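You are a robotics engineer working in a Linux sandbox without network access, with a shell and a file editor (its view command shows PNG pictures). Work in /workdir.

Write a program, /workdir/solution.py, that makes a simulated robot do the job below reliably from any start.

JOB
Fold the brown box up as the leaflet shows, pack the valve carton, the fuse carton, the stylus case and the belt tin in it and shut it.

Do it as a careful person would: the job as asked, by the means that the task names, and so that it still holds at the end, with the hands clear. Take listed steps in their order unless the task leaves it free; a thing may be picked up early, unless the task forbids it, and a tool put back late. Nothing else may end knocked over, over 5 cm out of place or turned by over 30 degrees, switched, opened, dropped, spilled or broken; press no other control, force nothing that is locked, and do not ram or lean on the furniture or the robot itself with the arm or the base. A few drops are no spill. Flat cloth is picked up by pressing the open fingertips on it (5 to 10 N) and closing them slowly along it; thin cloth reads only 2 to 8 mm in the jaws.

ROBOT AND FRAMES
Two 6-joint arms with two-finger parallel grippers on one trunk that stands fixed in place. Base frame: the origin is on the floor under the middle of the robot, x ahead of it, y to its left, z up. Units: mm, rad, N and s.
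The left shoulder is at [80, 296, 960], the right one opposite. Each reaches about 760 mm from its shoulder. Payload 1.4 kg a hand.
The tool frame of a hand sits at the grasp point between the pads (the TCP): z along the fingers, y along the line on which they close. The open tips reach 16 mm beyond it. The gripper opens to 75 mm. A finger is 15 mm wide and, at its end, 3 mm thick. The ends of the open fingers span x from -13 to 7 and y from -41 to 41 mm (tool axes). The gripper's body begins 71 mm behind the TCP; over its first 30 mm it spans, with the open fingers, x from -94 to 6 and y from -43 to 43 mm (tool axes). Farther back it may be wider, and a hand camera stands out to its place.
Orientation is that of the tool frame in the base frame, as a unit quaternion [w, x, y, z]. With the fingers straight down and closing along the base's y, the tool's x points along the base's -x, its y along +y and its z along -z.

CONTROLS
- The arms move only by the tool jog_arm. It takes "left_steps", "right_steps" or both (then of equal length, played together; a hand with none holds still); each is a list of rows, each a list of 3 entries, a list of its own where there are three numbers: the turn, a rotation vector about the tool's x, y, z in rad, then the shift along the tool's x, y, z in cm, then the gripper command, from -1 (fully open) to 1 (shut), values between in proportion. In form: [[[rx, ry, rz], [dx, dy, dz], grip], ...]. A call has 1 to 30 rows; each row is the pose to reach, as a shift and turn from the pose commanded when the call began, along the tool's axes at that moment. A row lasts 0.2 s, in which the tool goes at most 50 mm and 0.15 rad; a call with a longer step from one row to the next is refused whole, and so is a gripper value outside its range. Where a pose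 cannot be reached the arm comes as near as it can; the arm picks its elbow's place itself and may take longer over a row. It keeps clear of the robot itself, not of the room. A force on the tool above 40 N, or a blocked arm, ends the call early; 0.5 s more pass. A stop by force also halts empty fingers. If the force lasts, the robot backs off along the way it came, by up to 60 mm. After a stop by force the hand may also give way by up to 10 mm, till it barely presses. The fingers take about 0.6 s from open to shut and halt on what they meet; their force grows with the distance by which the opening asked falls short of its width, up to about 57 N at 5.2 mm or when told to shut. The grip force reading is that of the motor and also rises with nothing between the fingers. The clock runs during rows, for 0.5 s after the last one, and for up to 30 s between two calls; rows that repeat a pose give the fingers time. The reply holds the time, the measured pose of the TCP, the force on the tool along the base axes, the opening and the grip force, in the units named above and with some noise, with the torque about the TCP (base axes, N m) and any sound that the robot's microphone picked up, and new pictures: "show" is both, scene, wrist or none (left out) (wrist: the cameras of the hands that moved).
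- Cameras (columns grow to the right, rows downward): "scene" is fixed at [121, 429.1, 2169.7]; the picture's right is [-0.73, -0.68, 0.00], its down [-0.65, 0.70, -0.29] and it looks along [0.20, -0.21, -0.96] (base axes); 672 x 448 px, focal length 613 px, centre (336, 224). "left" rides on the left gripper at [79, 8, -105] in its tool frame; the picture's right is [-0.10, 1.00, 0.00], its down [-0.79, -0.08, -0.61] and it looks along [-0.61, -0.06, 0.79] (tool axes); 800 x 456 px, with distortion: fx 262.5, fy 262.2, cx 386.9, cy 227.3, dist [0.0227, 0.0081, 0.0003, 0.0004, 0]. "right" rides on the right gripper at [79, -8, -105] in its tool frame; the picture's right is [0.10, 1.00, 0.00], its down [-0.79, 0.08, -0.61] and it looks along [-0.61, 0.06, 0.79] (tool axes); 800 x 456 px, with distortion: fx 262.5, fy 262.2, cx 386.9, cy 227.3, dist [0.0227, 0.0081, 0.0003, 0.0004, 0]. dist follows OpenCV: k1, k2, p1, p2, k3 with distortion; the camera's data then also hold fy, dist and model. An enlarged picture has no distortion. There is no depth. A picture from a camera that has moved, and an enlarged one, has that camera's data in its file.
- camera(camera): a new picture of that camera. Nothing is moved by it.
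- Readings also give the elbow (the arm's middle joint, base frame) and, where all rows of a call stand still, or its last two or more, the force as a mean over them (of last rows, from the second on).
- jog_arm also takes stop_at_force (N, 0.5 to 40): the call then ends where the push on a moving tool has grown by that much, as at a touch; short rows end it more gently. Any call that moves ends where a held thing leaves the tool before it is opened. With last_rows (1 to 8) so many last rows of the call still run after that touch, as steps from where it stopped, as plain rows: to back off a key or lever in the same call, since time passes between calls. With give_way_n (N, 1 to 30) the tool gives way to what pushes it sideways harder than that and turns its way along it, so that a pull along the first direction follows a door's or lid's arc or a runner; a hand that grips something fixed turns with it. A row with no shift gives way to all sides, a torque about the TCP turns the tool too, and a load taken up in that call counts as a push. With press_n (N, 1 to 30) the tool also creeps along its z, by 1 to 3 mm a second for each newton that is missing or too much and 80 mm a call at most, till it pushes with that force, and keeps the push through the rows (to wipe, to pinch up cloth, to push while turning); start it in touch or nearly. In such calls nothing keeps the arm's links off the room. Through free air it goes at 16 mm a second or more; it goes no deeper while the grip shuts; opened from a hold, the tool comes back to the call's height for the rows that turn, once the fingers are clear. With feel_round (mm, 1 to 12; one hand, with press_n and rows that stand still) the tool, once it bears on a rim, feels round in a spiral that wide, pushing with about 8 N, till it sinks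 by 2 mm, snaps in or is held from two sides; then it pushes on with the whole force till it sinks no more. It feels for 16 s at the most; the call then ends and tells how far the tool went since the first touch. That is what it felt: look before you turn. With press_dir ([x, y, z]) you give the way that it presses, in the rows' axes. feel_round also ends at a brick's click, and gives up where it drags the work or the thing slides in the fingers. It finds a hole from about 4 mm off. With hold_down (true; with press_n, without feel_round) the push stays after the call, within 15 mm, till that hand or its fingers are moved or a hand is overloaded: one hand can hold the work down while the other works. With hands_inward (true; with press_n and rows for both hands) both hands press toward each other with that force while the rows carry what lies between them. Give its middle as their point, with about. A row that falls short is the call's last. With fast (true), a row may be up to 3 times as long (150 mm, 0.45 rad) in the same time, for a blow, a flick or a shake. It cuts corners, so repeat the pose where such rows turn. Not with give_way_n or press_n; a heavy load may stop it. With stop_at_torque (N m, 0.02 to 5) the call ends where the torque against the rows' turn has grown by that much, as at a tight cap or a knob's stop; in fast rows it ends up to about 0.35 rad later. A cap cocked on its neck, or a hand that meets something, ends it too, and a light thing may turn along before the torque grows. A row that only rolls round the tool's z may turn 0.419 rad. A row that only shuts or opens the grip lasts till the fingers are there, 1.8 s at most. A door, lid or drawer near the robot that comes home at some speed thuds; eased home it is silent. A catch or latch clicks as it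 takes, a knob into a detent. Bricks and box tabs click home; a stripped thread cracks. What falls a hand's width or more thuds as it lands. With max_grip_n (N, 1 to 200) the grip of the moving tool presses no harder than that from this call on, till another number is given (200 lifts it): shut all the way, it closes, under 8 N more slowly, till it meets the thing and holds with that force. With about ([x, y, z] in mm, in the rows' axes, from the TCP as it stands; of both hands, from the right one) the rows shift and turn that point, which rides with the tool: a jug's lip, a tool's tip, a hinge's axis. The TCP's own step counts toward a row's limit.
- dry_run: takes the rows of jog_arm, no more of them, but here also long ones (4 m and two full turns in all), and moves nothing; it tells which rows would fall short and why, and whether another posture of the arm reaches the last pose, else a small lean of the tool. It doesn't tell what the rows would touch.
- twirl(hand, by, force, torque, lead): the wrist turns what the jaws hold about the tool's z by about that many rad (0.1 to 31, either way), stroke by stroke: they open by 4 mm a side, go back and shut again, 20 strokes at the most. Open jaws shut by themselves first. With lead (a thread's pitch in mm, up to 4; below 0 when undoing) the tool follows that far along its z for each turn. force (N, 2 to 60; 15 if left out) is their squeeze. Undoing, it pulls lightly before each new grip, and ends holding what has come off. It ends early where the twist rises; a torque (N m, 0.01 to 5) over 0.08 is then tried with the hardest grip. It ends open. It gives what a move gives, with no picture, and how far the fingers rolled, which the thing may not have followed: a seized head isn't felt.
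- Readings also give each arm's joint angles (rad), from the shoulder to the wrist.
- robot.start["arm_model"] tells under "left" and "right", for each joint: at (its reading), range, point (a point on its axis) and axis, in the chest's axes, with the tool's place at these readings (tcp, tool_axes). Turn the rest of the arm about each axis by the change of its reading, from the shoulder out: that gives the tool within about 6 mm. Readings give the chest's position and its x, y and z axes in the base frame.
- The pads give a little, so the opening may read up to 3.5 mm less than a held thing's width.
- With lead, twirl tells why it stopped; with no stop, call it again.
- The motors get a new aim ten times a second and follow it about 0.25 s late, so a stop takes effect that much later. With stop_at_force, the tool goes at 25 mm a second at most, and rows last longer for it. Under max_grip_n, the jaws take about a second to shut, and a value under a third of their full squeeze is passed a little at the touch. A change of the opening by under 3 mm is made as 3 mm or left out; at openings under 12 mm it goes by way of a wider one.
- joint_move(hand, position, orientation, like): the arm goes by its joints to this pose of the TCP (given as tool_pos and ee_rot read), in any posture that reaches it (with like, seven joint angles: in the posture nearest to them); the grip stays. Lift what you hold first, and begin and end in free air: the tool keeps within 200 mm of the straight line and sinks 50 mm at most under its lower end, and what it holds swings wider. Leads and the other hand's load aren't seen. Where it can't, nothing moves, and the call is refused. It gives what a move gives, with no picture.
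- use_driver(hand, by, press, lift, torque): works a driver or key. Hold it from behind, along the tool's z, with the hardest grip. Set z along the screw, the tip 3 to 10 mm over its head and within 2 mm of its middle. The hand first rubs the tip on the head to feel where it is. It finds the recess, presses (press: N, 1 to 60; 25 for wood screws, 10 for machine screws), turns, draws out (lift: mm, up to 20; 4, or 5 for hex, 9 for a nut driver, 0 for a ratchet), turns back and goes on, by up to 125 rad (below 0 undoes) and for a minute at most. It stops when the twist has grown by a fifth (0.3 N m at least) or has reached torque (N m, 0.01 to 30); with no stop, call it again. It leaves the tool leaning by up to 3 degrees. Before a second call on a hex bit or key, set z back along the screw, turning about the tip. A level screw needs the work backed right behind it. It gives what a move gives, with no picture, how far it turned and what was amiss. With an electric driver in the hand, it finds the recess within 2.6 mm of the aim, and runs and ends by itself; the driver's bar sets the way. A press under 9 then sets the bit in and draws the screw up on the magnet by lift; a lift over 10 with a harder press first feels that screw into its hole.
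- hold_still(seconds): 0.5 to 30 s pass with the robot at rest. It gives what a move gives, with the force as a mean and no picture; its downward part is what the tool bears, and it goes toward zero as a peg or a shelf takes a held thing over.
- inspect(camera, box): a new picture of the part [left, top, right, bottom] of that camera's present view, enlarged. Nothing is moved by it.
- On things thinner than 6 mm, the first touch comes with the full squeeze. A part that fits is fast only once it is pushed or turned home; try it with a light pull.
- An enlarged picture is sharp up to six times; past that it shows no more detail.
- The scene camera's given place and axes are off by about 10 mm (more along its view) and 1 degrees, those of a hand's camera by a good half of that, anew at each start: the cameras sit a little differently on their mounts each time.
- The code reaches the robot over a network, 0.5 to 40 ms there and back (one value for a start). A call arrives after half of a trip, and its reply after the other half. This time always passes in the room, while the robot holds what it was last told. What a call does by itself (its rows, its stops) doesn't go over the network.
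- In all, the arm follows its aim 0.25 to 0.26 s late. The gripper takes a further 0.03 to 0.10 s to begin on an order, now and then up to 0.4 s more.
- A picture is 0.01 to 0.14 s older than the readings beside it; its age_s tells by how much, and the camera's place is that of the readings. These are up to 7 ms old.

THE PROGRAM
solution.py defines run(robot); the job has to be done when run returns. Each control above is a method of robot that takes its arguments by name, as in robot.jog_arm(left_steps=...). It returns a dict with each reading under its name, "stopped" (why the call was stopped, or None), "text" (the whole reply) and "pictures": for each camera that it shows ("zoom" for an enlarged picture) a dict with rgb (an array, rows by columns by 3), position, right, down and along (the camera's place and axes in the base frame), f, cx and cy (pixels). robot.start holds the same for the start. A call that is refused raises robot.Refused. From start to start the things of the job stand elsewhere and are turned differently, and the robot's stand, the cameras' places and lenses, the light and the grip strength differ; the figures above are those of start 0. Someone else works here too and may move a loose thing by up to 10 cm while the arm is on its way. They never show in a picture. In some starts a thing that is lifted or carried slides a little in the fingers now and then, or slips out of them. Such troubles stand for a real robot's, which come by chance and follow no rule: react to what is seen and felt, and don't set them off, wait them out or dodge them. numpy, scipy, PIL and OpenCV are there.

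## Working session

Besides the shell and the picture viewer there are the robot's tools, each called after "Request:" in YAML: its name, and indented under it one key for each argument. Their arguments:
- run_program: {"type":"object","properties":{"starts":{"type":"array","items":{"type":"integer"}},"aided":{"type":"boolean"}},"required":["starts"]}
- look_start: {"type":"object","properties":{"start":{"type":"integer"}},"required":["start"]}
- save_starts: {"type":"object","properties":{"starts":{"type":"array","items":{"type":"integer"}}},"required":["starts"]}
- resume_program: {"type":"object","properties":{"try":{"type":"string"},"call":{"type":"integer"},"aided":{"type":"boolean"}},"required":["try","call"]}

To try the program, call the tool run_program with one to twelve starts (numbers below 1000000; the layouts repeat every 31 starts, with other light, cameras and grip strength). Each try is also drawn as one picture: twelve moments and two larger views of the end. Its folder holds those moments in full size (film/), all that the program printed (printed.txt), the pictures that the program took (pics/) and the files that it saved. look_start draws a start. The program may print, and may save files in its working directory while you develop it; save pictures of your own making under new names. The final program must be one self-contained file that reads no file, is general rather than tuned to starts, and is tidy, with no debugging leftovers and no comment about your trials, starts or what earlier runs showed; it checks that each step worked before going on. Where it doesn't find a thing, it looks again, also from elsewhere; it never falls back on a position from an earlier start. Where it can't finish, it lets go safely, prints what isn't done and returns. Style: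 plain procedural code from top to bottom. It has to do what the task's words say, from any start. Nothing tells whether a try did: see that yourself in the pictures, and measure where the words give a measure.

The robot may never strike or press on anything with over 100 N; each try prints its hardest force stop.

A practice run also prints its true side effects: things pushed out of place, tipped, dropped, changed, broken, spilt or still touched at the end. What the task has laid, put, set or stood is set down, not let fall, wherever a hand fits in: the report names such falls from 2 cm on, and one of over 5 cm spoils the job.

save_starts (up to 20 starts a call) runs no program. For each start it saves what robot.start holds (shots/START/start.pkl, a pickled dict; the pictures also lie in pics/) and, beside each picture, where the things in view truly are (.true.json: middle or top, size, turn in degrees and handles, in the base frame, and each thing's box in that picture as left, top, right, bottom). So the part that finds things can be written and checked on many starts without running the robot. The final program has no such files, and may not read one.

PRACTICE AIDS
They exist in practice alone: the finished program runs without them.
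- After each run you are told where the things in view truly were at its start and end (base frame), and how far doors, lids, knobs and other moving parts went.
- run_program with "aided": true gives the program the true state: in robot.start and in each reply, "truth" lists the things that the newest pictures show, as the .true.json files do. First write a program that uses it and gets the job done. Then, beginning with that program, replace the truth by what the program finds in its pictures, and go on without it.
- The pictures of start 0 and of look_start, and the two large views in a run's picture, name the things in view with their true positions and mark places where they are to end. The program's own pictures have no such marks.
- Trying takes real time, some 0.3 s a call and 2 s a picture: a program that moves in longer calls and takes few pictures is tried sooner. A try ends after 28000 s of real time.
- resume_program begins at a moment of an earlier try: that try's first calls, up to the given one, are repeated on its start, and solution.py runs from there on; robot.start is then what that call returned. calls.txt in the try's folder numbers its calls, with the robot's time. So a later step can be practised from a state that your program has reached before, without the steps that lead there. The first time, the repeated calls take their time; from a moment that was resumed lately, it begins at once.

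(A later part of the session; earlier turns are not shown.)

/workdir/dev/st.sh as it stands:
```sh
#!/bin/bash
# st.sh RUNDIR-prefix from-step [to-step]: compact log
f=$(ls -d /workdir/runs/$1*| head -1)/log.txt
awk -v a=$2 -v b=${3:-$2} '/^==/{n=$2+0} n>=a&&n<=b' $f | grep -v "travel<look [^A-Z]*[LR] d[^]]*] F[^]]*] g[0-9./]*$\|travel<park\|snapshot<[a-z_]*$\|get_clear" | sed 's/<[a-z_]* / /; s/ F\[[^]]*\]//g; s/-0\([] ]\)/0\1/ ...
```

Request:
run_program:
  starts: [663743,290475,784495,395202,838753,732366,988368,885823]
  aided: true

```text
start 663743: the program ran to its end; ended at 2962 s after 994 calls; force stops 0; side effects: none; picture: runs/115_start663743/film.png
truly, at the start (base frame, mm): brown box middle [432.0, 160.0, 741.0], turned 8.0 degrees; valve carton middle [302.0, -117.0, 762.0], turned -84.0 degrees; brown box inside top [432.0, 162.0, 743.0], turned 8.0 degrees; fuse carton middle [371.0, -142.0, 762.0], turned -99.0 degrees; stylus case middle [442.0, -107.0, 760.0], turned -78.0 degrees; belt tin middle [516.0, -137.0, 759.0], turned -90.0 degrees; order board middle [416.0, -127.0, 745.0], turned -90.0 degrees; brown box left side middle [313.0, 143.0, 741.0], turned to 0.0 degrees (shut 90.0, open 0.0); brown box left back ear middle [300.0, 235.0, 741.0], turned to 0.0 degrees (shut 90.0, open 0.0); brown box left front ear middle [327.0, 49.0, 741.0], turned to -0.0 degrees (shut 90.0, open 0.0); brown box back wall middle [419.0, 252.0, 741.0], turned to -0.0 degrees (shut 90.0, open 0.0); brown box front wall middle [446.0, 68.0, 741.0], turned to -0.0 degrees (shut 90.0, open 0.0); brown box inner wall middle [453.0, 14.0, 741.0], turned to -0.0 degrees (shut 90.0, open 0.0); brown box left lid wing middle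 [298.0, 327.0, 741.0], turned to 0.0 degrees (shut 90.0, open 0.0); brown box wall top middle [449.0, 40.0, 741.0], turned to -0.0 degrees (shut 90.0, open 0.0); putty tin middle [520.0, -375.0, 757.0], turned -100.0 degrees
truly, at the end (base frame, mm): brown box middle [497.0, -5.0, 741.0], turned -4.0 degrees; valve carton middle [428.0, -20.0, 755.0], turned -97.0 degrees; brown box inside top [497.0, -3.0, 743.0], turned -4.0 degrees; fuse carton middle [560.0, -35.0, 755.0], turned -94.0 degrees; stylus case middle [466.0, -42.0, 753.0], turned 86.0 degrees; belt tin middle [509.0, -43.0, 752.0], turned 43.0 degrees; putty tin middle [520.0, -375.0, 757.0], turned -100.0 degrees; brown box left lid wing middle [412.0, 123.0, 831.0], turned to 80.9 degrees (shut 90.0, open 0.0); order board middle [420.0, -171.0, 745.0], turned -90.0 degrees; brown box lid flap middle [508.0, 146.0, 898.0], turned to 52.6 degrees (shut 90.0, open 0.0); brown box lid middle [507.0, 131.0, 822.0], turned to 42.2 degrees (shut 90.0, open 0.0); record brush middle [615.0, -375.0, 759.0], turned -8.0 degrees; brown box left back ear middle [432.0, 69.0, 766.0], turned to 83.2 degrees (shut 90.0, open 0.0)
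truly, parts that move: brown box left side turns from 90 (shut) to 0 (open) degrees: 0 at the start, -0.1 to 136.2 on the way, 89.7 at the end; brown box left back ear turns from 90 (shut) to 0 (open) degrees: 0 at the start, -2 to 139 on the way, 83.2 at the end; brown box left front ear turns from 90 (shut) to 0 (open) degrees: -0 at the start, -1.9 to 140 on the way, 89.6 at the end; brown box back wall turns from 90 (shut) to 0 (open) degrees: -0 at the start, -0.6 to 85.1 on the way, 25.5 at the end; brown box front wall turns from 90 (shut) to 0 (open) degrees: -0 at the start, -3.8 to 91.3 on the way, 89.4 at the end; brown box inner wall turns from 90 (shut) to 0 (open) degrees: -0 at the start, -0 to 106.5 on the way, 85.3 at the end; brown box left lid wing turns from 90 (shut) to 0 (open) degrees: 0 at the start, 0 to 167.7 on the way, 80.9 at the end; brown box wall top turns from 90 (shut) to 0 (open) degrees: -0 at the start, -0.2 to 97.6 on the way, 93.9 at the end
While trying to raise the front wall: the left hand did not get hold of the left side
While trying to roll the front wall over the ears: the left hand did not get hold of the left side
While trying to fold the right wing: the left hand did not get hold of the right lid wing
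While trying to shut the lid: there is no room for the next step
Not done: shut the lid; press the lid and the tabs home.
0:37 1:51 2:27 3:59 4:58 5:72 6:4 7:35 8:88 9:22 10:25 11:14 12:12 13:13 14:13 15:460 FAILED real 2800s cpu 536s

start 290475: the program ran to its end; ended at 1484 s after 673 calls; force stops 0; side effects: none; picture: runs/115_start290475/film.png
truly, at the start (base frame, mm): brown box middle [442.0, 9.0, 741.0], turned -7.0 degrees; valve carton middle [548.0, -310.0, 762.0], turned 101.0 degrees; brown box inside top [442.0, 10.0, 743.0], turned -7.0 degrees; fuse carton middle [476.0, -291.0, 762.0], turned 86.0 degrees; stylus case middle [409.0, -332.0, 760.0], turned 107.0 degrees; belt tin middle [332.0, -309.0, 759.0], turned 95.0 degrees; brown box left front ear middle [311.0, -72.0, 741.0], turned to -0.0 degrees (shut 90.0, open 0.0); brown box left side middle [322.0, 23.0, 741.0], turned to 0.0 degrees (shut 90.0, open 0.0); order board middle [433.0, -310.0, 745.0], turned 95.0 degrees; brown box left back ear middle [333.0, 115.0, 741.0], turned to 0.0 degrees (shut 90.0, open 0.0); brown box front wall middle [431.0, -84.0, 741.0], turned to -0.0 degrees (shut 90.0, open 0.0); brown box wall top middle [428.0, -111.0, 741.0], turned to -0.0 degrees (shut 90.0, open 0.0); brown box inner wall middle [424.0, -138.0, 741.0], turned to -0.0 degrees (shut 90.0, open 0.0); putty tin middle [520.0, -475.0, 757.0], turned -100.0 degrees; brown box back wall middle [452.0, 101.0, 741.0], turned to -0.0 degrees (shut 90.0, open 0.0); brown box left lid wing middle [354.0, 204.0, 741.0], turned to 0.0 degrees (shut 90.0, open 0.0)
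truly, at the end (base frame, mm): brown box middle [458.0, 125.0, 742.0], turned -15.0 degrees; valve carton middle [548.0, -310.0, 762.0], turned 101.0 degrees; brown box inside top [458.0, 127.0, 743.0], turned -15.0 degrees; fuse carton middle [476.0, -291.0, 762.0], turned 86.0 degrees; stylus case middle [409.0, -332.0, 760.0], turned 107.0 degrees; belt tin middle [332.0, -309.0, 759.0], turned 95.0 degrees; brown box left lid wing middle [400.0, 331.0, 742.0], turned to 1.3 degrees (shut 90.0, open 0.0); order board middle [433.0, -310.0, 745.0], turned 95.0 degrees; brown box left back ear middle [403.0, 214.0, 771.0], turned to 78.3 degrees (shut 90.0, open 0.0); putty tin middle [520.0, -475.0, 757.0], turned -100.0 degrees; brown box left side middle [359.0, 152.0, 765.0], turned to 77.1 degrees (shut 90.0, open 0.0); brown box lid flap middle [527.0, 380.0, 742.0], turned to 0.0 degrees (shut 90.0, open 0.0); brown box lid middle [505.0, 300.0, 742.0], turned to -0.0 degrees (shut 90.0, open 0.0); brown box back wall middle [482.0, 215.0, 742.0], turned to 0.0 degrees (shut 90.0, open 0.0); brown box left front ear middle [334.0, 60.0, 765.0], turned to -1.4 degrees (shut 90.0, open 0.0); record brush middle [615.0, -475.0, 759.0], turned -8.0 degrees
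truly, parts that move: brown box left front ear turns from 90 (shut) to 0 (open) degrees: -0 at the start, -2.7 to 0.1 on the way, -1.4 at the end; brown box left side turns from 90 (shut) to 0 (open) degrees: 0 at the start, 0 to 136.4 on the way, 77.1 at the end; brown box left back ear turns from 90 (shut) to 0 (open) degrees: 0 at the start, -2.3 to 139.6 on the way, 78.3 at the end; brown box front wall turns from 90 (shut) to 0 (open) degrees: -0 at the start, -3.4 to 2.6 on the way, -0.1 at the end; brown box wall top turns from 90 (shut) to 0 (open) degrees: -0 at the start, -0.2 to 38.4 on the way, 17.4 at the end; brown box inner wall turns from 90 (shut) to 0 (open) degrees: -0 at the start, -0.7 to 13.2 on the way, 5.4 at the end; brown box back wall turns from 90 (shut) to 0 (open) degrees: -0 at the start, -0.9 to 6.7 on the way, 0 at the end; brown box left lid wing turns from 90 (shut) to 0 (open) degrees: 0 at the start, 0 to 3 on the way, 1.3 at the end
While trying to fold the ears in: the left hand did not get hold of the left front ear
While trying to raise the front wall: a move ended early: stopped in row 2 (right hand): the arm was blocked; the commanded pose is now the measured one
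While trying to raise the front wall: a move ended early: stopped in row 2 (right hand): the arm was blocked; the commanded pose is now the measured one
While trying to raise the front wall: a move ended early: stopped in row 2 (right hand): the arm was blocked; the commanded pose is now the measured one
While trying to raise the front wall: a move ended early: stopped in row 2 (right hand): the arm was blocked; the commanded pose is now the measured one
While trying to raise the front wall: a move ended early: stopped in row 2 (right hand): the arm was blocked; the commanded pose is now the measured one
While trying to raise the front wall: a move ended early: stopped in row 2 (right hand): the arm was blocked; the commanded pose is now the measured one
While trying to raise the front wall: a move ended early: stopped in row 2 (right hand): the arm was blocked; the commanded pose is now the measured one
While trying to raise the front wall: a move ended early: stopped in row 2 (right hand): the arm was blocked; the commanded pose is now the measured one
While trying to raise the front wall: a move ended early: stopped in row 2 (right hand): the arm was blocked; the commanded pose is now the measured one
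While trying to raise the front wall: a move ended early: stopped in row 2 (right hand): the arm was blocked; the commanded pose is now the measured one
While trying to raise the front wall: a move ended early: stopped in row 2 (right hand): the arm was blocked; the commanded pose is now the measured one
Not done: raise the front wall; roll the front wall over the ears; lock the tabs; fold the left wing; fold the right wing; fold the lid's flap; raise the back wall; pack the valve carton; pack the fuse carton; pack the stylus case; pack the belt tin; shut the lid; press the lid and the tabs home.
0:37 1:50 2:29 3:80 4:473 FAILED real 1525s cpu 65s

start 784495: the program ran to its end; ended at 1193 s after 398 calls; force stops 0; side effects: none; picture: runs/115_start784495/film.png
truly, at the start (base frame, mm): brown box middle [482.0, 142.0, 741.0], turned -2.0 degrees; valve carton middle [364.0, -198.0, 762.0], turned -78.0 degrees; brown box inside top [482.0, 143.0, 743.0], turned -2.0 degrees; fuse carton middle [436.0, -216.0, 762.0], turned -93.0 degrees; stylus case middle [502.0, -175.0, 760.0], turned -72.0 degrees; belt tin middle [580.0, -197.0, 759.0], turned -84.0 degrees; brown box left front ear middle [359.0, 51.0, 741.0], turned to -0.0 degrees (shut 90.0, open 0.0); brown box left side middle [362.0, 145.0, 741.0], turned to 0.0 degrees (shut 90.0, open 0.0); brown box left back ear middle [365.0, 238.0, 741.0], turned to 0.0 degrees (shut 90.0, open 0.0); brown box front wall middle [479.0, 48.0, 741.0], turned to -0.0 degrees (shut 90.0, open 0.0); brown box wall top middle [478.0, 21.0, 741.0], turned to -0.0 degrees (shut 90.0, open 0.0); brown box inner wall middle [478.0, -6.0, 741.0], turned to -0.0 degrees (shut 90.0, open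 0.0); brown box back wall middle [485.0, 235.0, 741.0], turned to -0.0 degrees (shut 90.0, open 0.0); brown box left lid wing middle [378.0, 329.0, 741.0], turned to 0.0 degrees (shut 90.0, open 0.0); putty tin middle [570.0, -425.0, 757.0], turned -100.0 degrees; brown box right front ear middle [600.0, 43.0, 741.0], turned to -0.0 degrees (shut 90.0, open 0.0)
truly, at the end (base frame, mm): brown box middle [392.0, 214.0, 742.0], turned -9.0 degrees; valve carton middle [364.0, -198.0, 762.0], turned -78.0 degrees; brown box inside top [392.0, 216.0, 743.0], turned -9.0 degrees; fuse carton middle [436.0, -216.0, 762.0], turned -93.0 degrees; stylus case middle [502.0, -175.0, 760.0], turned -72.0 degrees; belt tin middle [580.0, -197.0, 759.0], turned -84.0 degrees; brown box left back ear middle [305.0, 322.0, 765.0], turned to -0.9 degrees (shut 90.0, open 0.0); brown box left lid wing middle [312.0, 413.0, 742.0], turned to 0.1 degrees (shut 90.0, open 0.0); brown box left side middle [291.0, 230.0, 765.0], turned to 76.0 degrees (shut 90.0, open 0.0); brown box lid middle [420.0, 394.0, 742.0], turned to -0.0 degrees (shut 90.0, open 0.0); brown box lid flap middle [433.0, 476.0, 741.0], turned to -0.0 degrees (shut 90.0, open 0.0); brown box back wall middle [406.0, 307.0, 742.0], turned to 0.0 degrees (shut 90.0, open 0.0); brown box left front ear middle [307.0, 155.0, 772.0], turned to 78.0 degrees (shut 90.0, open 0.0); brown box right back ear middle [514.0, 289.0, 762.0], turned to -1.4 degrees (shut 90.0, open 0.0); brown box right lid wing middle [529.0, 379.0, 742.0], turned to 0.8 degrees (shut 90.0, open 0.0); putty tin middle [570.0, -425.0, 757.0], turned -100.0 degrees
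truly, parts that move: brown box left front ear turns from 90 (shut) to 0 (open) degrees: -0 at the start, -1.6 to 140.4 on the way, 78 at the end; brown box left side turns from 90 (shut) to 0 (open) degrees: 0 at the start, 0 to 135.8 on the way, 76 at the end; brown box left back ear turns from 90 (shut) to 0 (open) degrees: 0 at the start, -1.7 to 0.2 on the way, -0.9 at the end; brown box front wall turns from 90 (shut) to 0 (open) degrees: -0 at the start, -5.1 to 0.5 on the way, -0.1 at the end; brown box wall top turns from 90 (shut) to 0 (open) degrees: -0 at the start, -0.1 to 1.3 on the way, -0 at the end; brown box inner wall turns from 90 (shut) to 0 (open) degrees: -0 at the start, -0 to 2.5 on the way, 0.1 at the end; brown box back wall turns from 90 (shut) to 0 (open) degrees: -0 at the start, -0.2 to 1.2 on the way, 0 at the end; brown box left lid wing turns from 90 (shut) to 0 (open) degrees: 0 at the start, 0 to 0.1 on the way, 0.1 at the end
While trying to fold the ears in: the left hand met something on its way to the right back ear
While trying to fold the ears in: the left hand met something on its way to the right back ear
While trying to fold the ears in: the left hand met something on its way to the right back ear
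While trying to fold the ears in: the left hand met something on its way to the right back ear
While trying to fold the ears in: the left hand met something on its way to the right back ear
While trying to fold the ears in: the left hand did not get hold of the right back ear
While trying to fold the ears in: the left hand met something on its way to the right back ear
While trying to fold the ears in: the left hand met something on its way to the right back ear
While trying to fold the ears in: the left hand met something on its way to the right back ear
While trying to fold the ears in: the left hand did not get hold of the right back ear
While trying to fold the ears in: the left hand met something on its way to the right back ear
While trying to fold the ears in: the left hand met something on its way to the right back ear
While trying to fold the ears in: the left hand met something on its way to the right back ear
While trying to fold the ears in: the left hand met something on its way to the right back ear
While trying to fold the ears in: the left hand met something on its way to the right back ear
While trying to fold the ears in: the left hand did not get hold of the right back ear
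While trying to fold the ears in: the left hand met something on its way to the right back ear
While trying to fold the ears in: the left hand did not get hold of the right back ear
While trying to fold the ears in: the left hand met something on its way to the right back ear
While trying to fold the ears in: the left hand did not get hold of the right back ear
Not done: fold the ears in; raise the front wall; roll the front wall over the ears; lock the tabs; fold the left wing; fold the right wing; fold the lid's flap; raise the back wall; pack the valve carton; pack the fuse carton; pack the stylus case; pack the belt tin; shut the lid; press the lid and the tabs home.
0:37 1:50 2:24 3:283 FAILED real 1180s cpu 162s

start 395202: the program ran to its end; ended at 1547 s after 605 calls; force stops 0; side effects: none; picture: runs/115_start395202/film.png
truly, at the start (base frame, mm): brown box middle [387.0, 265.0, 741.0], turned -10.0 degrees; valve carton middle [322.0, -25.0, 762.0], turned -101.0 degrees; brown box inside top [387.0, 267.0, 743.0], turned -10.0 degrees; fuse carton middle [382.0, -69.0, 762.0], turned -116.0 degrees; stylus case middle [459.0, -56.0, 760.0], turned -95.0 degrees; belt tin middle [522.0, -106.0, 759.0], turned -107.0 degrees; brown box front wall middle [370.0, 173.0, 741.0], turned to -0.0 degrees (shut 90.0, open 0.0); brown box wall top middle [365.0, 146.0, 741.0], turned to -0.0 degrees (shut 90.0, open 0.0); brown box left side middle [268.0, 286.0, 741.0], turned to 0.0 degrees (shut 90.0, open 0.0); brown box left front ear middle [251.0, 193.0, 741.0], turned to -0.0 degrees (shut 90.0, open 0.0); brown box inner wall middle [361.0, 120.0, 741.0], turned to -0.0 degrees (shut 90.0, open 0.0); brown box back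 wall middle [404.0, 357.0, 741.0], turned to -0.0 degrees (shut 90.0, open 0.0); brown box left back ear middle [285.0, 378.0, 741.0], turned to 0.0 degrees (shut 90.0, open 0.0); brown box right side middle [506.0, 243.0, 741.0], turned to 0.0 degrees (shut 90.0, open 0.0); brown box right front ear middle [489.0, 150.0, 741.0], turned to -0.0 degrees (shut 90.0, open 0.0); brown box right back ear middle [522.0, 335.0, 741.0], turned to 0.0 degrees (shut 90.0, open 0.0)
truly, at the end (base frame, mm): brown box middle [341.0, 158.0, 741.0], turned -12.0 degrees; brown box inside top [341.0, 159.0, 743.0], turned -12.0 degrees; brown box back wall middle [355.0, 226.0, 766.0], turned to 87.6 degrees (shut 90.0, open 0.0); brown box left lid wing middle [254.0, 181.0, 768.0], turned to 95.6 degrees (shut 90.0, open 0.0); brown box left side middle [246.0, 177.0, 766.0], turned to 89.7 degrees (shut 90.0, open 0.0); brown box lid middle [342.0, 165.0, 786.0], turned to 95.4 degrees (shut 90.0, open 0.0); putty tin middle [520.0, -275.0, 757.0], turned -100.0 degrees; brown box left front ear middle [262.0, 107.0, 766.0], turned to 89.6 degrees (shut 90.0, open 0.0); brown box wall top middle [328.0, 93.0, 790.0], turned to 89.0 degrees (shut 90.0, open 0.0); brown box lid flap middle [329.0, 101.0, 763.0], turned to 83.4 degrees (shut 90.0, open 0.0); brown box inner wall middle [328.0, 97.0, 766.0], turned to 90.9 degrees (shut 90.0, open 0.0); brown box right side middle [436.0, 138.0, 766.0], turned to 89.7 degrees (shut 90.0, open 0.0); brown box front wall middle [327.0, 90.0, 766.0], turned to 89.4 degrees (shut 90.0, open 0.0)
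truly, parts that move: brown box front wall turns from 90 (shut) to 0 (open) degrees: -0 at the start, -4 to 91.4 on the way, 89.4 at the end; brown box wall top turns from 90 (shut) to 0 (open) degrees: -0 at the start, -0.1 to 97.2 on the way, 89 at the end; brown box left side turns from 90 (shut) to 0 (open) degrees: 0 at the start, 0 to 137.3 on the way, 89.7 at the end; brown box left front ear turns from 90 (shut) to 0 (open) degrees: -0 at the start, -2.8 to 139.3 on the way, 89.6 at the end; brown box inner wall turns from 90 (shut) to 0 (open) degrees: -0 at the start, -0 to 106.4 on the way, 90.9 at the end; brown box back wall turns from 90 (shut) to 0 (open) degrees: -0 at the start, -0.7 to 90.5 on the way, 87.6 at the end; brown box left back ear turns from 90 (shut) to 0 (open) degrees: 0 at the start, -2.9 to 139.9 on the way, 89.4 at the end; brown box right side turns from 90 (shut) to 0 (open) degrees: 0 at the start, 0 to 136.9 on the way, 89.7 at the end
While trying to fold the ears in: the left hand did not get hold of the left front ear
While trying to raise the back wall: the left hand did not get hold of the front wall
While trying to pack the valve carton: the right arm does not reach [344. 257. 832.]
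0:37 1:53 2:27 3:91 4:29 5:47 6:4 7:71 8:38 9:20 10:58 11:61 12:22 13:12 14:13 15:15 16:6 real 1512s cpu 133s

start 838753: the program ran to its end; ended at 2022 s after 763 calls; force stops 1, the hardest at 40 N; side effects: none; picture: runs/115_start838753/film.png
truly, at the start (base frame, mm): brown box middle [508.0, 149.0, 741.0], turned 14.0 degrees; valve carton middle [352.0, -202.0, 762.0], turned -82.0 degrees; brown box inside top [508.0, 151.0, 743.0], turned 14.0 degrees; fuse carton middle [422.0, -225.0, 762.0], turned -97.0 degrees; stylus case middle [491.0, -188.0, 760.0], turned -76.0 degrees; belt tin middle [567.0, -215.0, 759.0], turned -88.0 degrees; brown box left side middle [391.0, 120.0, 741.0], turned to 0.0 degrees (shut 90.0, open 0.0); brown box left front ear middle [414.0, 28.0, 741.0], turned to -0.0 degrees (shut 90.0, open 0.0); brown box left back ear middle [369.0, 210.0, 741.0], turned to 0.0 degrees (shut 90.0, open 0.0); brown box front wall middle [531.0, 58.0, 741.0], turned to -0.0 degrees (shut 90.0, open 0.0); brown box left lid wing middle [357.0, 301.0, 741.0], turned to 0.0 degrees (shut 90.0, open 0.0); brown box back wall middle [486.0, 240.0, 741.0], turned to -0.0 degrees (shut 90.0, open 0.0); brown box wall top middle [537.0, 32.0, 741.0], turned to -0.0 degrees (shut 90.0, open 0.0); brown box inner wall middle [544.0, 6.0, 741.0], turned to -0.0 degrees (shut 90.0, open 0.0); brown box lid middle [465.0, 325.0, 741.0], turned to -0.0 degrees (shut 90.0, open 0.0); brown box right side middle [625.0, 178.0, 741.0], turned to 0.0 degrees (shut 90.0, open 0.0)
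truly, at the end (base frame, mm): brown box middle [337.0, -45.0, 747.0], turned -13.0 degrees; valve carton middle [271.0, 2.0, 758.0], turned 74.0 degrees; brown box inside top [337.0, -43.0, 748.0], turned -13.0 degrees; fuse carton middle [397.0, -48.0, 759.0], turned 78.0 degrees; stylus case middle [334.0, -50.0, 759.0], turned 76.0 degrees; belt tin middle [348.0, -1.0, 754.0], turned 49.0 degrees; brown box wall top middle [322.0, -105.0, 799.0], turned to 89.7 degrees (shut 90.0, open 0.0); brown box front wall middle [321.0, -110.0, 776.0], turned to 89.4 degrees (shut 90.0, open 0.0); order board middle [469.0, -214.0, 745.0], turned -88.0 degrees; brown box inner wall middle [323.0, -103.0, 776.0], turned to 89.4 degrees (shut 90.0, open 0.0); putty tin middle [570.0, -425.0, 757.0], turned -100.0 degrees; brown box left lid wing middle [265.0, 45.0, 838.0], turned to 92.2 degrees (shut 90.0, open 0.0); brown box lid flap middle [355.0, 29.0, 921.0], turned to -11.6 degrees (shut 90.0, open 0.0); brown box lid middle [358.0, 42.0, 839.0], turned to 55.6 degrees (shut 90.0, open 0.0); brown box left back ear middle [286.0, 38.0, 765.0], turned to 88.1 degrees (shut 90.0, open 0.0); brown box back wall middle [357.0, 39.0, 759.0], turned to 50.6 degrees (shut 90.0, open 0.0)
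truly, parts that move: brown box left side turns from 90 (shut) to 0 (open) degrees: 0 at the start, -0.1 to 136 on the way, 91.3 at the end; brown box left front ear turns from 90 (shut) to 0 (open) degrees: -0 at the start, -1.8 to 139.6 on the way, 89.6 at the end; brown box left back ear turns from 90 (shut) to 0 (open) degrees: 0 at the start, -1.8 to 139.7 on the way, 88.1 at the end; brown box front wall turns from 90 (shut) to 0 (open) degrees: -0 at the start, -3.1 to 91.3 on the way, 89.4 at the end; brown box left lid wing turns from 90 (shut) to 0 (open) degrees: 0 at the start, 0 to 171.5 on the way, 92.2 at the end; brown box back wall turns from 90 (shut) to 0 (open) degrees: -0 at the start, -0.8 to 90.5 on the way, 50.6 at the end; brown box wall top turns from 90 (shut) to 0 (open) degrees: -0 at the start, -0.1 to 97.5 on the way, 89.7 at the end; brown box inner wall turns from 90 (shut) to 0 (open) degrees: -0 at the start, -0 to 108.1 on the way, 89.4 at the end
While trying to fold the ears in: the left hand did not get hold of the left front ear
While trying to fold the left wing: a move ended early: stopped in row 5 (left hand): the force on the tool passed its limit at 40 N (the readings are from after the stop); the commanded pose is now the measured one
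While trying to shut the lid: there is no room for the next step
While trying to shut the lid: there is no room for the next step
While trying to shut the lid: there is no room for the next step
While trying to shut the lid: there is no room for the next step
While trying to shut the lid: there is no room for the next step
While trying to shut the lid: there is no room for the next step
While trying to shut the lid: there is no room for the next step
While trying to shut the lid: there is no room for the next step
While trying to shut the lid: there is no room for the next step
While trying to shut the lid: there is no room for the next step
While trying to shut the lid: there is no room for the next step
While trying to shut the lid: there is no room for the next step
While trying to shut the lid: there is no room for the next step
While trying to shut the lid: there is no room for the next step
While trying to shut the lid: there is no room for the next step
While trying to shut the lid: there is no room for the next step
Not done: shut the lid; press the lid and the tabs home.
0:37 1:54 2:36 3:80 4:31 5:47 6:12 7:59 8:46 9:20 10:33 11:25 12:14 13:13 14:13 15:239 FAILED real 1904s cpu 281s

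start 732366: the program ran to its end; ended at 1537 s after 594 calls; force stops 0; side effects: none; picture: runs/115_start732366/film.png
truly, at the start (base frame, mm): brown box middle [507.0, 144.0, 741.0], turned -23.0 degrees; valve carton middle [597.0, -176.0, 762.0], turned 85.0 degrees; brown box inside top [508.0, 146.0, 743.0], turned -23.0 degrees; fuse carton middle [533.0, -139.0, 762.0], turned 70.0 degrees; stylus case middle [458.0, -160.0, 760.0], turned 91.0 degrees; belt tin middle [390.0, -116.0, 759.0], turned 79.0 degrees; brown box left front ear middle [359.0, 103.0, 741.0], turned to -0.0 degrees (shut 90.0, open 0.0); brown box left side middle [396.0, 191.0, 741.0], turned to 0.0 degrees (shut 90.0, open 0.0); brown box front wall middle [471.0, 58.0, 741.0], turned to -0.0 degrees (shut 90.0, open 0.0); brown box wall top middle [460.0, 33.0, 741.0], turned to -0.0 degrees (shut 90.0, open 0.0); brown box inner wall middle [450.0, 8.0, 741.0], turned to -0.0 degrees (shut 90.0, open 0.0); brown box left back ear middle [432.0, 276.0, 741.0], turned to 0.0 degrees (shut 90.0, open 0.0); order board middle [486.0, -145.0, 745.0], turned 79.0 degrees; brown box back wall middle [543.0, 230.0, 741.0], turned to -0.0 degrees (shut 90.0, open 0.0); brown box left lid wing middle [477.0, 356.0, 741.0], turned to 0.0 degrees (shut 90.0, open 0.0); brown box right front ear middle [581.0, 10.0, 741.0], turned to -0.0 degrees (shut 90.0, open 0.0)
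truly, at the end (base frame, mm): brown box middle [344.0, 62.0, 741.0], turned -12.0 degrees; brown box inside top [344.0, 64.0, 743.0], turned -12.0 degrees; brown box left back ear middle [289.0, 141.0, 766.0], turned to 89.4 degrees (shut 90.0, open 0.0); brown box back wall middle [358.0, 131.0, 766.0], turned to 87.6 degrees (shut 90.0, open 0.0); putty tin middle [570.0, -375.0, 757.0], turned -100.0 degrees; brown box left lid wing middle [255.0, 86.0, 768.0], turned to 91.4 degrees (shut 90.0, open 0.0); brown box left side middle [249.0, 82.0, 766.0], turned to 89.7 degrees (shut 90.0, open 0.0); brown box lid middle [345.0, 69.0, 786.0], turned to 95.4 degrees (shut 90.0, open 0.0); order board middle [486.0, -145.0, 745.0], turned 79.0 degrees
truly, parts that move: brown box left front ear turns from 90 (shut) to 0 (open) degrees: -0 at the start, -2.1 to 139.7 on the way, 89.6 at the end; brown box left side turns from 90 (shut) to 0 (open) degrees: 0 at the start, 0 to 136.4 on the way, 89.7 at the end; brown box front wall turns from 90 (shut) to 0 (open) degrees: -0 at the start, -2.9 to 91.4 on the way, 89.4 at the end; brown box wall top turns from 90 (shut) to 0 (open) degrees: -0 at the start, -0 to 96.6 on the way, 90.5 at the end; brown box inner wall turns from 90 (shut) to 0 (open) degrees: -0 at the start, -0 to 105.4 on the way, 88.6 at the end; brown box left back ear turns from 90 (shut) to 0 (open) degrees: 0 at the start, -2.1 to 139.2 on the way, 89.4 at the end; brown box back wall turns from 90 (shut) to 0 (open) degrees: -0 at the start, -0.7 to 90.5 on the way, 87.6 at the end; brown box left lid wing turns from 90 (shut) to 0 (open) degrees: 0 at the start, 0 to 166.7 on the way, 91.4 at the end
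While trying to fold the ears in: the left hand did not get hold of the left back ear
0:37 1:58 2:45 3:72 4:60 5:49 6:12 7:45 8:49 9:37 10:25 11:14 12:12 13:12 14:13 15:47 16:6 real 1506s cpu 128s

start 988368: the program ran to its end; ended at 1670 s after 675 calls; force stops 0; side effects: none; picture: runs/115_start988368/film.png
truly, at the start (base frame, mm): brown box middle [357.0, 230.0, 741.0], turned -8.0 degrees; valve carton middle [281.0, -64.0, 762.0], turned -83.0 degrees; brown box inside top [357.0, 232.0, 743.0], turned -8.0 degrees; fuse carton middle [351.0, -88.0, 762.0], turned -98.0 degrees; stylus case middle [420.0, -52.0, 760.0], turned -77.0 degrees; belt tin middle [496.0, -81.0, 759.0], turned -89.0 degrees; order board middle [396.0, -72.0, 745.0], turned -89.0 degrees; brown box front wall middle [344.0, 138.0, 741.0], turned to -0.0 degrees (shut 90.0, open 0.0); brown box left side middle [237.0, 247.0, 741.0], turned to 0.0 degrees (shut 90.0, open 0.0); brown box wall top middle [340.0, 110.0, 741.0], turned to -0.0 degrees (shut 90.0, open 0.0); brown box back wall middle [370.0, 322.0, 741.0], turned to -0.0 degrees (shut 90.0, open 0.0); brown box left front ear middle [224.0, 153.0, 741.0], turned to -0.0 degrees (shut 90.0, open 0.0); brown box inner wall middle [336.0, 84.0, 741.0], turned to -0.0 degrees (shut 90.0, open 0.0); brown box left back ear middle [250.0, 339.0, 741.0], turned to 0.0 degrees (shut 90.0, open 0.0); brown box right side middle [476.0, 213.0, 741.0], turned to 0.0 degrees (shut 90.0, open 0.0); brown box right front ear middle [463.0, 119.0, 741.0], turned to -0.0 degrees (shut 90.0, open 0.0)
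truly, at the end (base frame, mm): brown box middle [339.0, 118.0, 741.0], turned -12.0 degrees; brown box inside top [340.0, 120.0, 743.0], turned -12.0 degrees; brown box back wall middle [354.0, 187.0, 766.0], turned to 87.6 degrees (shut 90.0, open 0.0); putty tin middle [470.0, -325.0, 757.0], turned -100.0 degrees; brown box left lid wing middle [252.0, 141.0, 768.0], turned to 95.6 degrees (shut 90.0, open 0.0); brown box left side middle [245.0, 138.0, 766.0], turned to 89.7 degrees (shut 90.0, open 0.0); brown box lid middle [341.0, 125.0, 786.0], turned to 95.2 degrees (shut 90.0, open 0.0); record brush middle [565.0, -325.0, 759.0], turned -8.0 degrees; brown box left front ear middle [260.0, 67.0, 766.0], turned to 89.6 degrees (shut 90.0, open 0.0); brown box wall top middle [326.0, 53.0, 790.0], turned to 90.1 degrees (shut 90.0, open 0.0); brown box lid flap middle [328.0, 61.0, 764.0], turned to 83.3 degrees (shut 90.0, open 0.0); brown box right side middle [434.0, 98.0, 766.0], turned to 89.7 degrees (shut 90.0, open 0.0); wooden case middle [575.0, -490.0, 755.0], turned -90.0 degrees; brown box inner wall middle [327.0, 57.0, 766.0], turned to 90.0 degrees (shut 90.0, open 0.0); brown box front wall middle [325.0, 50.0, 766.0], turned to 89.4 degrees (shut 90.0, open 0.0); order board middle [396.0, -72.0, 745.0], turned -89.0 degrees
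truly, parts that move: brown box front wall turns from 90 (shut) to 0 (open) degrees: -0 at the start, -4.2 to 91.4 on the way, 89.4 at the end; brown box left side turns from 90 (shut) to 0 (open) degrees: 0 at the start, 0 to 137 on the way, 89.7 at the end; brown box wall top turns from 90 (shut) to 0 (open) degrees: -0 at the start, -0.1 to 97.9 on the way, 90.1 at the end; brown box back wall turns from 90 (shut) to 0 (open) degrees: -0 at the start, -0.6 to 90.5 on the way, 87.6 at the end; brown box left front ear turns from 90 (shut) to 0 (open) degrees: -0 at the start, -2.8 to 139.4 on the way, 89.6 at the end; brown box inner wall turns from 90 (shut) to 0 (open) degrees: -0 at the start, -0 to 106.3 on the way, 90 at the end; brown box left back ear turns from 90 (shut) to 0 (open) degrees: 0 at the start, -2.8 to 140 on the way, 89.4 at the end; brown box right side turns from 90 (shut) to 0 (open) degrees: 0 at the start, 0 to 136.8 on the way, 89.7 at the end
While trying to roll the front wall over the ears: the left hand did not get hold of the left side
0:37 1:63 2:137 3:60 4:29 5:75 6:4 7:44 8:48 9:40 10:25 11:34 12:22 13:12 14:14 15:24 16:6 real 1627s cpu 194s

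start 885823: the program ran to its end; ended at 1322 s after 525 calls; force stops 0; side effects: none; picture: runs/115_start885823/film.png
truly, at the start (base frame, mm): brown box middle [519.0, 194.0, 741.0], turned 20.0 degrees; valve carton middle [379.0, -152.0, 762.0], turned -80.0 degrees; brown box inside top [519.0, 195.0, 743.0], turned 20.0 degrees; fuse carton middle [451.0, -171.0, 762.0], turned -95.0 degrees; stylus case middle [518.0, -131.0, 760.0], turned -74.0 degrees; belt tin middle [595.0, -155.0, 759.0], turned -86.0 degrees; order board middle [495.0, -153.0, 745.0], turned -86.0 degrees; brown box left side middle [406.0, 152.0, 741.0], turned to 0.0 degrees (shut 90.0, open 0.0); brown box left back ear middle [374.0, 239.0, 741.0], turned to 0.0 degrees (shut 90.0, open 0.0); brown box left front ear middle [439.0, 63.0, 741.0], turned to -0.0 degrees (shut 90.0, open 0.0); brown box left lid wing middle [352.0, 328.0, 741.0], turned to 0.0 degrees (shut 90.0, open 0.0); brown box back wall middle [487.0, 281.0, 741.0], turned to -0.0 degrees (shut 90.0, open 0.0); putty tin middle [570.0, -375.0, 757.0], turned -100.0 degrees; brown box front wall middle [552.0, 106.0, 741.0], turned to -0.0 degrees (shut 90.0, open 0.0); brown box wall top middle [561.0, 81.0, 741.0], turned to -0.0 degrees (shut 90.0, open 0.0); brown box lid middle [456.0, 364.0, 741.0], turned to -0.0 degrees (shut 90.0, open 0.0)
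truly, at the end (base frame, mm): brown box middle [401.0, 48.0, 741.0], turned -4.0 degrees; brown box inside top [402.0, 50.0, 743.0], turned -4.0 degrees; brown box left back ear middle [336.0, 118.0, 766.0], turned to 89.4 degrees (shut 90.0, open 0.0); putty tin middle [570.0, -375.0, 757.0], turned -100.0 degrees; brown box back wall middle [406.0, 118.0, 766.0], turned to 87.6 degrees (shut 90.0, open 0.0); brown box left lid wing middle [311.0, 59.0, 768.0], turned to 92.4 degrees (shut 90.0, open 0.0); brown box left side middle [305.0, 54.0, 766.0], turned to 89.7 degrees (shut 90.0, open 0.0); order board middle [495.0, -153.0, 745.0], turned -86.0 degrees; brown box lid middle [402.0, 55.0, 786.0], turned to 95.2 degrees (shut 90.0, open 0.0)
truly, parts that move: brown box left side turns from 90 (shut) to 0 (open) degrees: 0 at the start, 0 to 136.6 on the way, 89.7 at the end; brown box left back ear turns from 90 (shut) to 0 (open) degrees: 0 at the start, -2.4 to 139.4 on the way, 89.4 at the end; brown box left front ear turns from 90 (shut) to 0 (open) degrees: -0 at the start, -2.3 to 139.3 on the way, 89.6 at the end; brown box left lid wing turns from 90 (shut) to 0 (open) degrees: 0 at the start, -11.5 to 169.4 on the way, 92.4 at the end; brown box back wall turns from 90 (shut) to 0 (open) degrees: -0 at the start, -0.6 to 90.5 on the way, 87.6 at the end; brown box front wall turns from 90 (shut) to 0 (open) degrees: -0 at the start, -3.2 to 91.2 on the way, 89.4 at the end; brown box wall top turns from 90 (shut) to 0 (open) degrees: -0 at the start, -0.1 to 96.3 on the way, 90.4 at the end; brown box lid turns from 90 (shut) to 0 (open) degrees: -0 at the start, -0.2 to 95.2 on the way, 95.2 at the end
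While trying to raise the front wall: the left hand did not get hold of the left side
0:37 1:54 2:24 3:59 4:38 5:47 6:12 7:52 8:70 9:20 10:25 11:15 12:12 13:25 14:13 15:15 16:6 real 1320s cpu 95s
```

```bash
cd /workdir; dev/st.sh 115_start290475 3 3 | grep -v "^#[0-9]* \(set_jaws\|leave_hold\|follow\)" | cut -c1-190 | sed -n '/SHOVE/,$p' | awk 'NR<=28' ; echo ...; dev/st.sh 115_start290475 3 3 | grep "fit\|LOOK" | tail -4;  echo; dev/st.sh 115_start784495 3 3 | grep -v "^#[0-9]* \(leave_hold\|follow\)" | cut -c1-190 | head -48
```

```text
   SHOVE by [-95 -3 9]
#126 travel L d[0 0 1] g31 
#127 take_hold L d[-1 -1 -1] g31 
#129 slide_to L d[0 0 -2] g2.1/52 brown[312 263 742 -2 0]
#132 travel L d[-1 1 -1] g75 
   SHOVED
#134 travel L d[1 2 0] g75 
#135 travel R d[-2 -1 -1] g0.0/40
#136 fold_ears R d[0 2 -1] g0.0/40
#137 travel L d[-1 1 -1] g35 
#138 take_hold L d[-2 1 -2] g35 
   !! While trying to fold the ears in: the left hand did not get hold of the left front ear
#144 travel L d[2 0 -1] g75 
   fit match 0.14 support 21 doubt 8.9 {'LF': (96, 2.5), 'RF': (0, 5.4), 'RB': (0, 10.0), 'LB': (0, 10.0)}
   fit match 0.86 support 130 doubt 0.7 {'LF': (0, 10.0), 'RF': (-1, 0.6), 'RB': (-3, 0.9), 'LB': (0, 10.0)}
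#146 travel L d[1 0 -1] g75 
   fit match 0.75 support 138 doubt 0.4 {'LF': (93, 1.0), 'LB': (-2, 0.9)}
   LOOK [314 266 -2] err [2 3 0] LF93/-2
#148 travel L d[-1 -1 -2] g32 
#149 travel L d[-1 0 -1] g32 
#150 take_hold L d[-1 1 -1] g32 
#152 slide_to L d[-2 -1 -1] g2.1/52 brown[368 261 743 -10 0]
#155 travel L d[0 0 0] g74 
   fit match 0.70 support 152 doubt 0.4 {}
   LOOK [369 266 -10] err [1 3 0] LF95/-2
   PLAN [369 266 -10] margin 26 worth 0 
#157 travel L d[-2 2 -1] g74 
#158 travel R d[-3 -1 -1] g0.0/38
...
   fit match 0.70 support 152 doubt 0.4 {}
   LOOK [369 266 -10] err [1 3 0] LF95/-2
   fit match 0.80 support 160 doubt 0.3 {'RF': (79, 0.9), 'RB': (77, 1.0), 'LB': (77, 0.9)}
   LOOK [367 266 -10] err [-1 2 0] LF94/-2

== 3 fold the ears in
   PLAN [383 217 -3] margin 24 worth 0 
#112 travel L d[-2 1 0] g74 
#113 travel R d[-4 0 -2] g0.0/39
#114 fold_ears R d[-2 -1 -3] g0.0/39
#115 travel L d[-2 1 -2] g35 
#116 take_hold L d[-2 2 -1] g35 
#117 set_jaws L d[-1 2 -1] g2.1/51 LS84
#118 fold_ear L d[-4 -4 -1] g2.1/51 LF140 IW2 FW-5
#119 fold_ear L d[-5 -1 -1] g2.1/51 LF81 FW-3
#120 fold_ear L d[-4 -4 -1] g2.1/51 LF140
#121 fold_ear L d[-4 0 -2] g2.1/51 brown[378 222 743 -3 0] LF81
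#122 fold_ear L d[-3 -3 -2] g2.1/51 LF140
#123 fold_ear L d[-4 0 -2] g2.1/51 LF81
#124 set_jaws L d[-1 -1 -1] g30 LF79 IW0 FW-1 LS77
#126 travel L d[0 0 -1] g36 
#127 take_hold L d[-1 0 -1] g36 
#128 set_jaws L d[-2 0 -3] g2.1/51 RF-1 RS84
#129 fold_ear L d[2 -10 -1] g2.4/51 brown[383 223 742 -6 1] RF130 RS82 FW-3
#130 fold_ear L d[6 -4 -1] g2.2/51 RF77
#131 fold_ear L d[3 -10 -1] g2.2/51 RF132
#132 fold_ear L d[6 -3 -1] g2.2/51 RF77
#133 fold_ear L d[3 -9 -3] g2.2/50 RF133 FW0
#134 fold_ear L d[7 -4 -1] g2.2/51 RF77 FW-2
#135 set_jaws L d[7 -4 -1] g30 RF75 RS78
#137 travel L d[-1 0 -1] g36 
#138 take_hold L d[18 0 9] g36 RB-5 RS54
   !! While trying to fold the ears in: the left hand met something on its way to the right back ear
#143 travel L d[2 -1 0] g75 
   fit match 0.86 support 161 doubt 0.5 {'LF': (78, 1.0), 'RF': (77, 9.1), 'RB': (0, 9.9), 'LB': (-1, 0.9)}
#145 travel L d[0 0 0] g75 
   fit match 0.84 support 145 doubt 0.5 {'RF': (75, 0.8), 'RB': (4, 2.0)}
   LOOK [385 218 -6] err [4 -6 -1] RB4/0
   PLAN [385 218 -6] margin 26 worth 0 
#147 travel L d[-1 1 0] g75 
#148 travel R d[-2 0 -1] g0.0/39
#149 fold_ears R d[0 -1 -3] g0.0/39
#150 travel L d[-2 0 -1] g35 
#151 take_hold L d[12 1 9] g35 RB-6 FW-1 RS52
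   !! While trying to fold the ears in: the left hand met something on its way to the right back ear
#156 travel L d[1 -1 -1] g74 
   fit match 0.84 support 155 doubt 0.4 {'LF': (78, 0.9), 'RF': (75, 8.1), 'RB': (4, 8.5), 'LB': (-1, 0.8)}
#158 travel L d[-1 1 0] g74 
   fit match 0.85 support 151 doubt 0.4 {'RF': (75, 0.7), 'RB': (1, 1.9)}
   LOOK [386 217 -6] err [4 -6 0]
   PLAN [386 217 -6] margin 26 worth 0 
#160 travel L d[1 0 1] g74 
#161 travel R d[-3 0 -2] g0.0/39
```

```bash
cd /workdir && sed -n '/^def brownness/,$p' src/c_box.py; grep -n -A14 "^def snapshot\|^def view_of\|^def viewpoint" src/*.py | cut -d- -f3- | cut -c1-170 | head -70
```

```text
def brownness(rgb):
    """How much redder than blue each pixel is; where brightly lit card has run out of red, that is told from the green."""
    red, green, blue = np.moveaxis(rgb, -1, 0)
    return red + np.clip((red - 225) / 15, 0, 1) * np.maximum(0, 1.3 * green - red) - 1.15 * blue


def make_view(picture, hand, camera, hands):
    """A picture with its camera's true pose and the mask of where no hand is; hands holds their poses and gaps."""
    rgb = picture['rgb'].astype('f4')
    view = SimpleNamespace(rgb=rgb, hand=hand, pose=camera, dist=picture.get('dist', np.zeros(5)), slopes={},
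                           focal=np.array([picture['f'], picture.get('fy', picture['f'])]),
                           centre=np.array([picture['cx'], picture['cy']]) - 0.5)
    view.shades = np.dstack([brownness(rgb), rgb.mean(2)])
    covered = np.zeros(rgb.shape[:2], 'u1')
    for name, (T, gap) in hands.items():
        parts = hand_parts(gap)[:3 if name == hand else 5]
        for corners in parts:
            points = moved(inverse(camera) @ T, corners)
            if points[:, 2].max() > 30:
                cv2.fillConvexPoly(covered, cv2.convexHull(np.rint(project(view, points)).astype('i4')), 1)
    covered[:2], covered[-2:], covered[:, :2], covered[:, -2:] = 1, 1, 1, 1
    view.room = cv2.distanceTransform(1 - covered, cv2.DIST_L2, 3)
    return view


def slopes(view, blur):
    """The gradients of brownness and of brightness, each against the brightness round it, and the free mask."""
    if blur not in view.slopes:
        soft = cv2.GaussianBlur(view.shades, (0, 0), blur)
        down, right = np.gradient(soft, axis=(0, 1))
        scale = 2.5 * blur / (soft[..., 1:] + 15)
        free = (view.room > 4 + blur)[..., None]
        view.slopes[blur] = (np.dstack([right * scale, down * scale]) * free).astype('f4')
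    return view.slopes[blur]


def image_edges(view, seen, edges):
    """Pixels, unit normals and lengths of the edge points; seen is the box's pose in the camera, or several."""
    R, place = np.swapaxes(seen[..., :3, :3], -1, -2), seen[..., None, :3, 3]
    pixels = project(view, edges.point @ R + place)
    along = project(view, (edges.point + edges.way) @ R + place) - pixels
    normal = unit(along[..., ::-1] * [1, -1])
    outward = project(view, (edges.point + edges.away) @ R + place) - pixels
    return pixels, normal * np.sign((normal * outward).sum(-1, keepdims=True)), np.linalg.norm(along, axis=-1)


def edge_score(view, seen, edges, blur):
    """How well the picture bears these edges out."""
    pixels, normal, length = image_edges(view, seen, edges)
    slope = lookup(slopes(view, blur), pixels)
    across = slope[..., :2] * normal[..., :1] + slope[..., 2:] * normal[..., 1:]
    along = slope[..., :2] * normal[..., 1:] - slope[..., 2:] * normal[..., :1]
    outline = np.tanh(-across[..., 0] / 0.25) - np.tanh(abs(along[..., 0]) / 0.25)
    shading = np.tanh(abs(across[..., 1]) / 0.2) - np.tanh(abs(along[..., 1]) / 0.2)
    score = np.where(edges.clear, np.maximum(0.8 * outline + 0.3 * shading, 0.5 * shading), np.where(edges.crease, 0.25, 0.6) * shading)
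    return ((score - 0.15 * slope.any(-1)) * np.minimum(length, 1.0)).sum(-1)


def search_pose(view, box, angles, reach, swing, step):
    """The best pose on a grid round box, reach wide to all sides and turned by up to swing."""
    edges = visible_edges(angles, moved(inverse(box), view.pose[:3, 3]))
    sparse = slice(None, None, 3 if step > 5 else 2)
    edges = SimpleNamespace(**{key: value[sparse] for key, value in vars(edges).items()})
    x, y, yaw = planar(box)
    far = np.linalg.norm(view.pose[:3, 3] - box[:3, 3])
    blur = float(np.clip(np.round(0.7 * step * view.focal[0] / far), 2, 6))
    dx, dy = np.mgrid[-reach:reach + 1:step, -reach:reach + 1:step].reshape(2, -1)
    best = (-np.inf, box)
    for twist in np.arange(-swing, swing + 0.1, step / 2):
        boxes = on_table(x + dx, y + dy, yaw + twist)
        score = edge_score(view, inverse(view.pose) @ boxes, edges, blur)
        if score.max() > best[0]:
            best = (score.max(), boxes[score.argmax()])
    return best[1]


def search_angle(view, box, angles, name, low, high):
    seen, eye = inverse(view.pose) @ box, moved(inverse(box), view.pose[:3, 3])
    tries = np.arange(low, high + 0.1, 2.5)
    scores = [edge_score(view, seen, visible_edges({**angles, name: angle}, eye, name), 1.5) for angle in tries]
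    return tries[np.argmax(scores)]


def nearest_edges(view, pixels, normal, clear, radius):
    """For each pixel, how far along its normal the picture's edge lies, whether there is one, and whether it shows."""
    offsets = np.arange(-radius - 1, radius + 1.1, 0.5)
    grid = (pixels[:, None] + normal[:, None] * offsets[:, None]).astype('f4')
    soft = cv2.GaussianBlur(view.shades, (0, 0), max(0.7, radius / 10))
    profile = cv2.remap(soft, grid[..., 0], grid[..., 1], cv2.INTER_LINEAR, borderMode=cv2.BORDER_REPLICATE)
    fall = (profile[:, :-2] - profile[:, 2:]) / (profile[..., 1].mean(1) + 15)[:, None, None] * max(1, radius / 8)
    contrast = abs(fall[..., 1])
    strength = np.where(clear[:, None], np.maximum(fall[..., 0] + 0.25 * contrast, 0.4 * contrast), contrast)
    strength = strength * (lookup(view.room, grid)[:, 1:-1] > 3)
    offsets, rows = offsets[1:-1], np.arange(len(pixels))
    peak = np.clip((strength * (1 - 0.5 * (offsets / radius) ** 2)).argmax(1), 1, len(offsets) - 2)
    before, top, after = (strength[rows, peak + k] for k in (-1, 0, 1))
    offset = offsets[peak] + np.clip(0.25 * (before - after) / np.minimum(before - 2 * top + after, -1e-6), -0.5, 0.5)
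    shows = lookup(view.room, pixels) > 6
    return offset, shows & (top > np.where(clear, 0.04, 0.025)) & (top >= np.maximum(before, after)), shows


def fit_box(view, box, angles, slack, pose_slack, radii):
    """Draws the box's pose and the angles named in slack to the picture's edges; the slacks say how far they may go."""
    names, angles, eye = list(slack), dict(angles), view.pose[:3, 3]
    prior = 1 / np.r_[pose_slack, [slack[name] for name in names]] ** 2
    gone = np.zeros(len(prior))
    for radius in radii:
        seen = inverse(view.pose) @ box
        edges = visible_edges(angles, moved(inverse(box), eye))
        pixels, normal, length = image_edges(view, seen, edges)
        offset, found, shows = nearest_edges(view, pixels, normal, edges.clear, radius)
        motions = [np.broadcast_to(axis, edges.point.shape) for axis in (X, Y, Z)]
        motions += [np.cross(np.radians(axis), edges.point) for axis in (X, Y, Z)]
        for name in names:
            index, panel = NAMES.index(name), PANELS[name]
            frame = edges.frames[index]
            swing = np.cross(np.radians(frame[:3, :3] @ panel.axis), edges.point - moved(frame, panel.crease))
            motions.append(swing * CARRIES[index][edges.panel][:, None])
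        nudged = project(view, moved(seen, edges.point + 0.01 * np.array(motions)))
        rates = ((nudged - pixels) * normal).sum(-1).T / 0.01
        trust = found * np.minimum(length, 1) * np.where(edges.clear, 1, np.where(edges.crease, 0.1, 0.3))
        change = np.zeros(len(prior))
        for scale in (radius, radius / 2, radius / 3, radius / 4):
            weight = trust / (1 + ((offset - rates @ change) / scale) ** 2) ** 2 / max(1, radius / 4) ** 2
            known = rates.T @ (rates * weight[:, None])
            change = np.linalg.solve(known + np.diag(prior), rates.T @ (weight * offset) - prior * gone)
        gone += change
        box = box @ pose(spin(np.radians(change[3:6])), change[:3])
        for name, step in zip(names, change[6:]):
            angles[name] += step
    agrees, counts = found & (abs(offset - rates @ change) < 1.3), shows & edges.clear
    doubt = np.sqrt(np.diag(np.linalg.inv(known + np.diag(prior))))
    return SimpleNamespace(box=box, angles=angles, known=known[:6, :6], doubt=dict(zip(names, doubt[6:])),
                           place_doubt=doubt[[0, 1, 5]].max(), support=(agrees & counts).sum(),
                           match=(agrees & counts).sum() / max(counts.sum(), 1))


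src/d_survey.py:14:def snapshot(hand):
    """A picture, with the readings of both arms and the camera's nominal seat on the hand."""
    picture = ask('camera', camera=hand)['pictures'][hand]
    axes = Rotation.from_matrix(np.array([picture['right'], picture['down'], picture['along']]).T).as_matrix()
    return SimpleNamespace(hand=hand, picture=picture, joints={name: read_joints(name) for name in HANDS},
                           gaps={name: opening(name) for name in HANDS},
                           seat=inverse(read_pose(hand)) @ pose(axes, picture['position']))


def camera_pose(shot, errors):
    return tips_at(shot.hand, shot.joints[shot.hand], errors) @ shot.seat @ small_motion(errors[9:])


src/d_survey.py:27:def view_of(shot):
    hands = {name: (tips_at(name, shot.joints[name]), shot.gaps[name]) for name in HANDS}
    return make_view(shot.picture, shot.hand, camera_pose(shot, S.errors[shot.hand]), hands)


def fingertip_corners(shot, mount):
    corners = [(6, sign * (shot.gaps[shot.hand] / 2 + 1.1), 0) for sign in (-1, 1)]
    return moved(inverse(shot.seat @ small_motion(mount)), corners)


def find_fingertips(shots, view):
    """The pixels of the two open fingertips, which stay dark while the scene behind them changes."""
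    bright = np.percentile([shot.picture['rgb'].max(2) for shot in shots], 70, axis=0).astype('f4')
    tips = []
    for column, row in np.rint(project(view, fingertip_corners(shots[0], np.zeros(6)))).astype(int):

src/d_survey.py:103:def viewpoint(hand, target, roll=0, lean=0, sideways=0, height=180):
    """A reachable pose from which the hand's camera sees the target in the free part of its picture."""
    azimuth = outward(hand, target)
    for extra in (0, -8, 8, -16, 16, -24, -32, -40):
        T = turn(heading(azimuth), sideways) @ hand_pose(ZERO, azimuth + 180 + roll, lean + extra, azimuth)
        eye, ray = moved(T, [79, 0, -121]), T[:3, :3] @ [-sin(20), 0, cos(20)]
        T = shift(target - eye + ray * (TABLE + height + eye[2] - target[2]) / ray[2]) @ T
        ahead = moved(T, np.vstack(hand_parts(OPEN)))[:, 0]
        T = shift(X * max(190 - ahead.min(), min(0, S.farthest - ahead.max()))) @ T
        if joints_for(hand, T)[1] > 0.1:
            return T
    return None


def find_blank():
```

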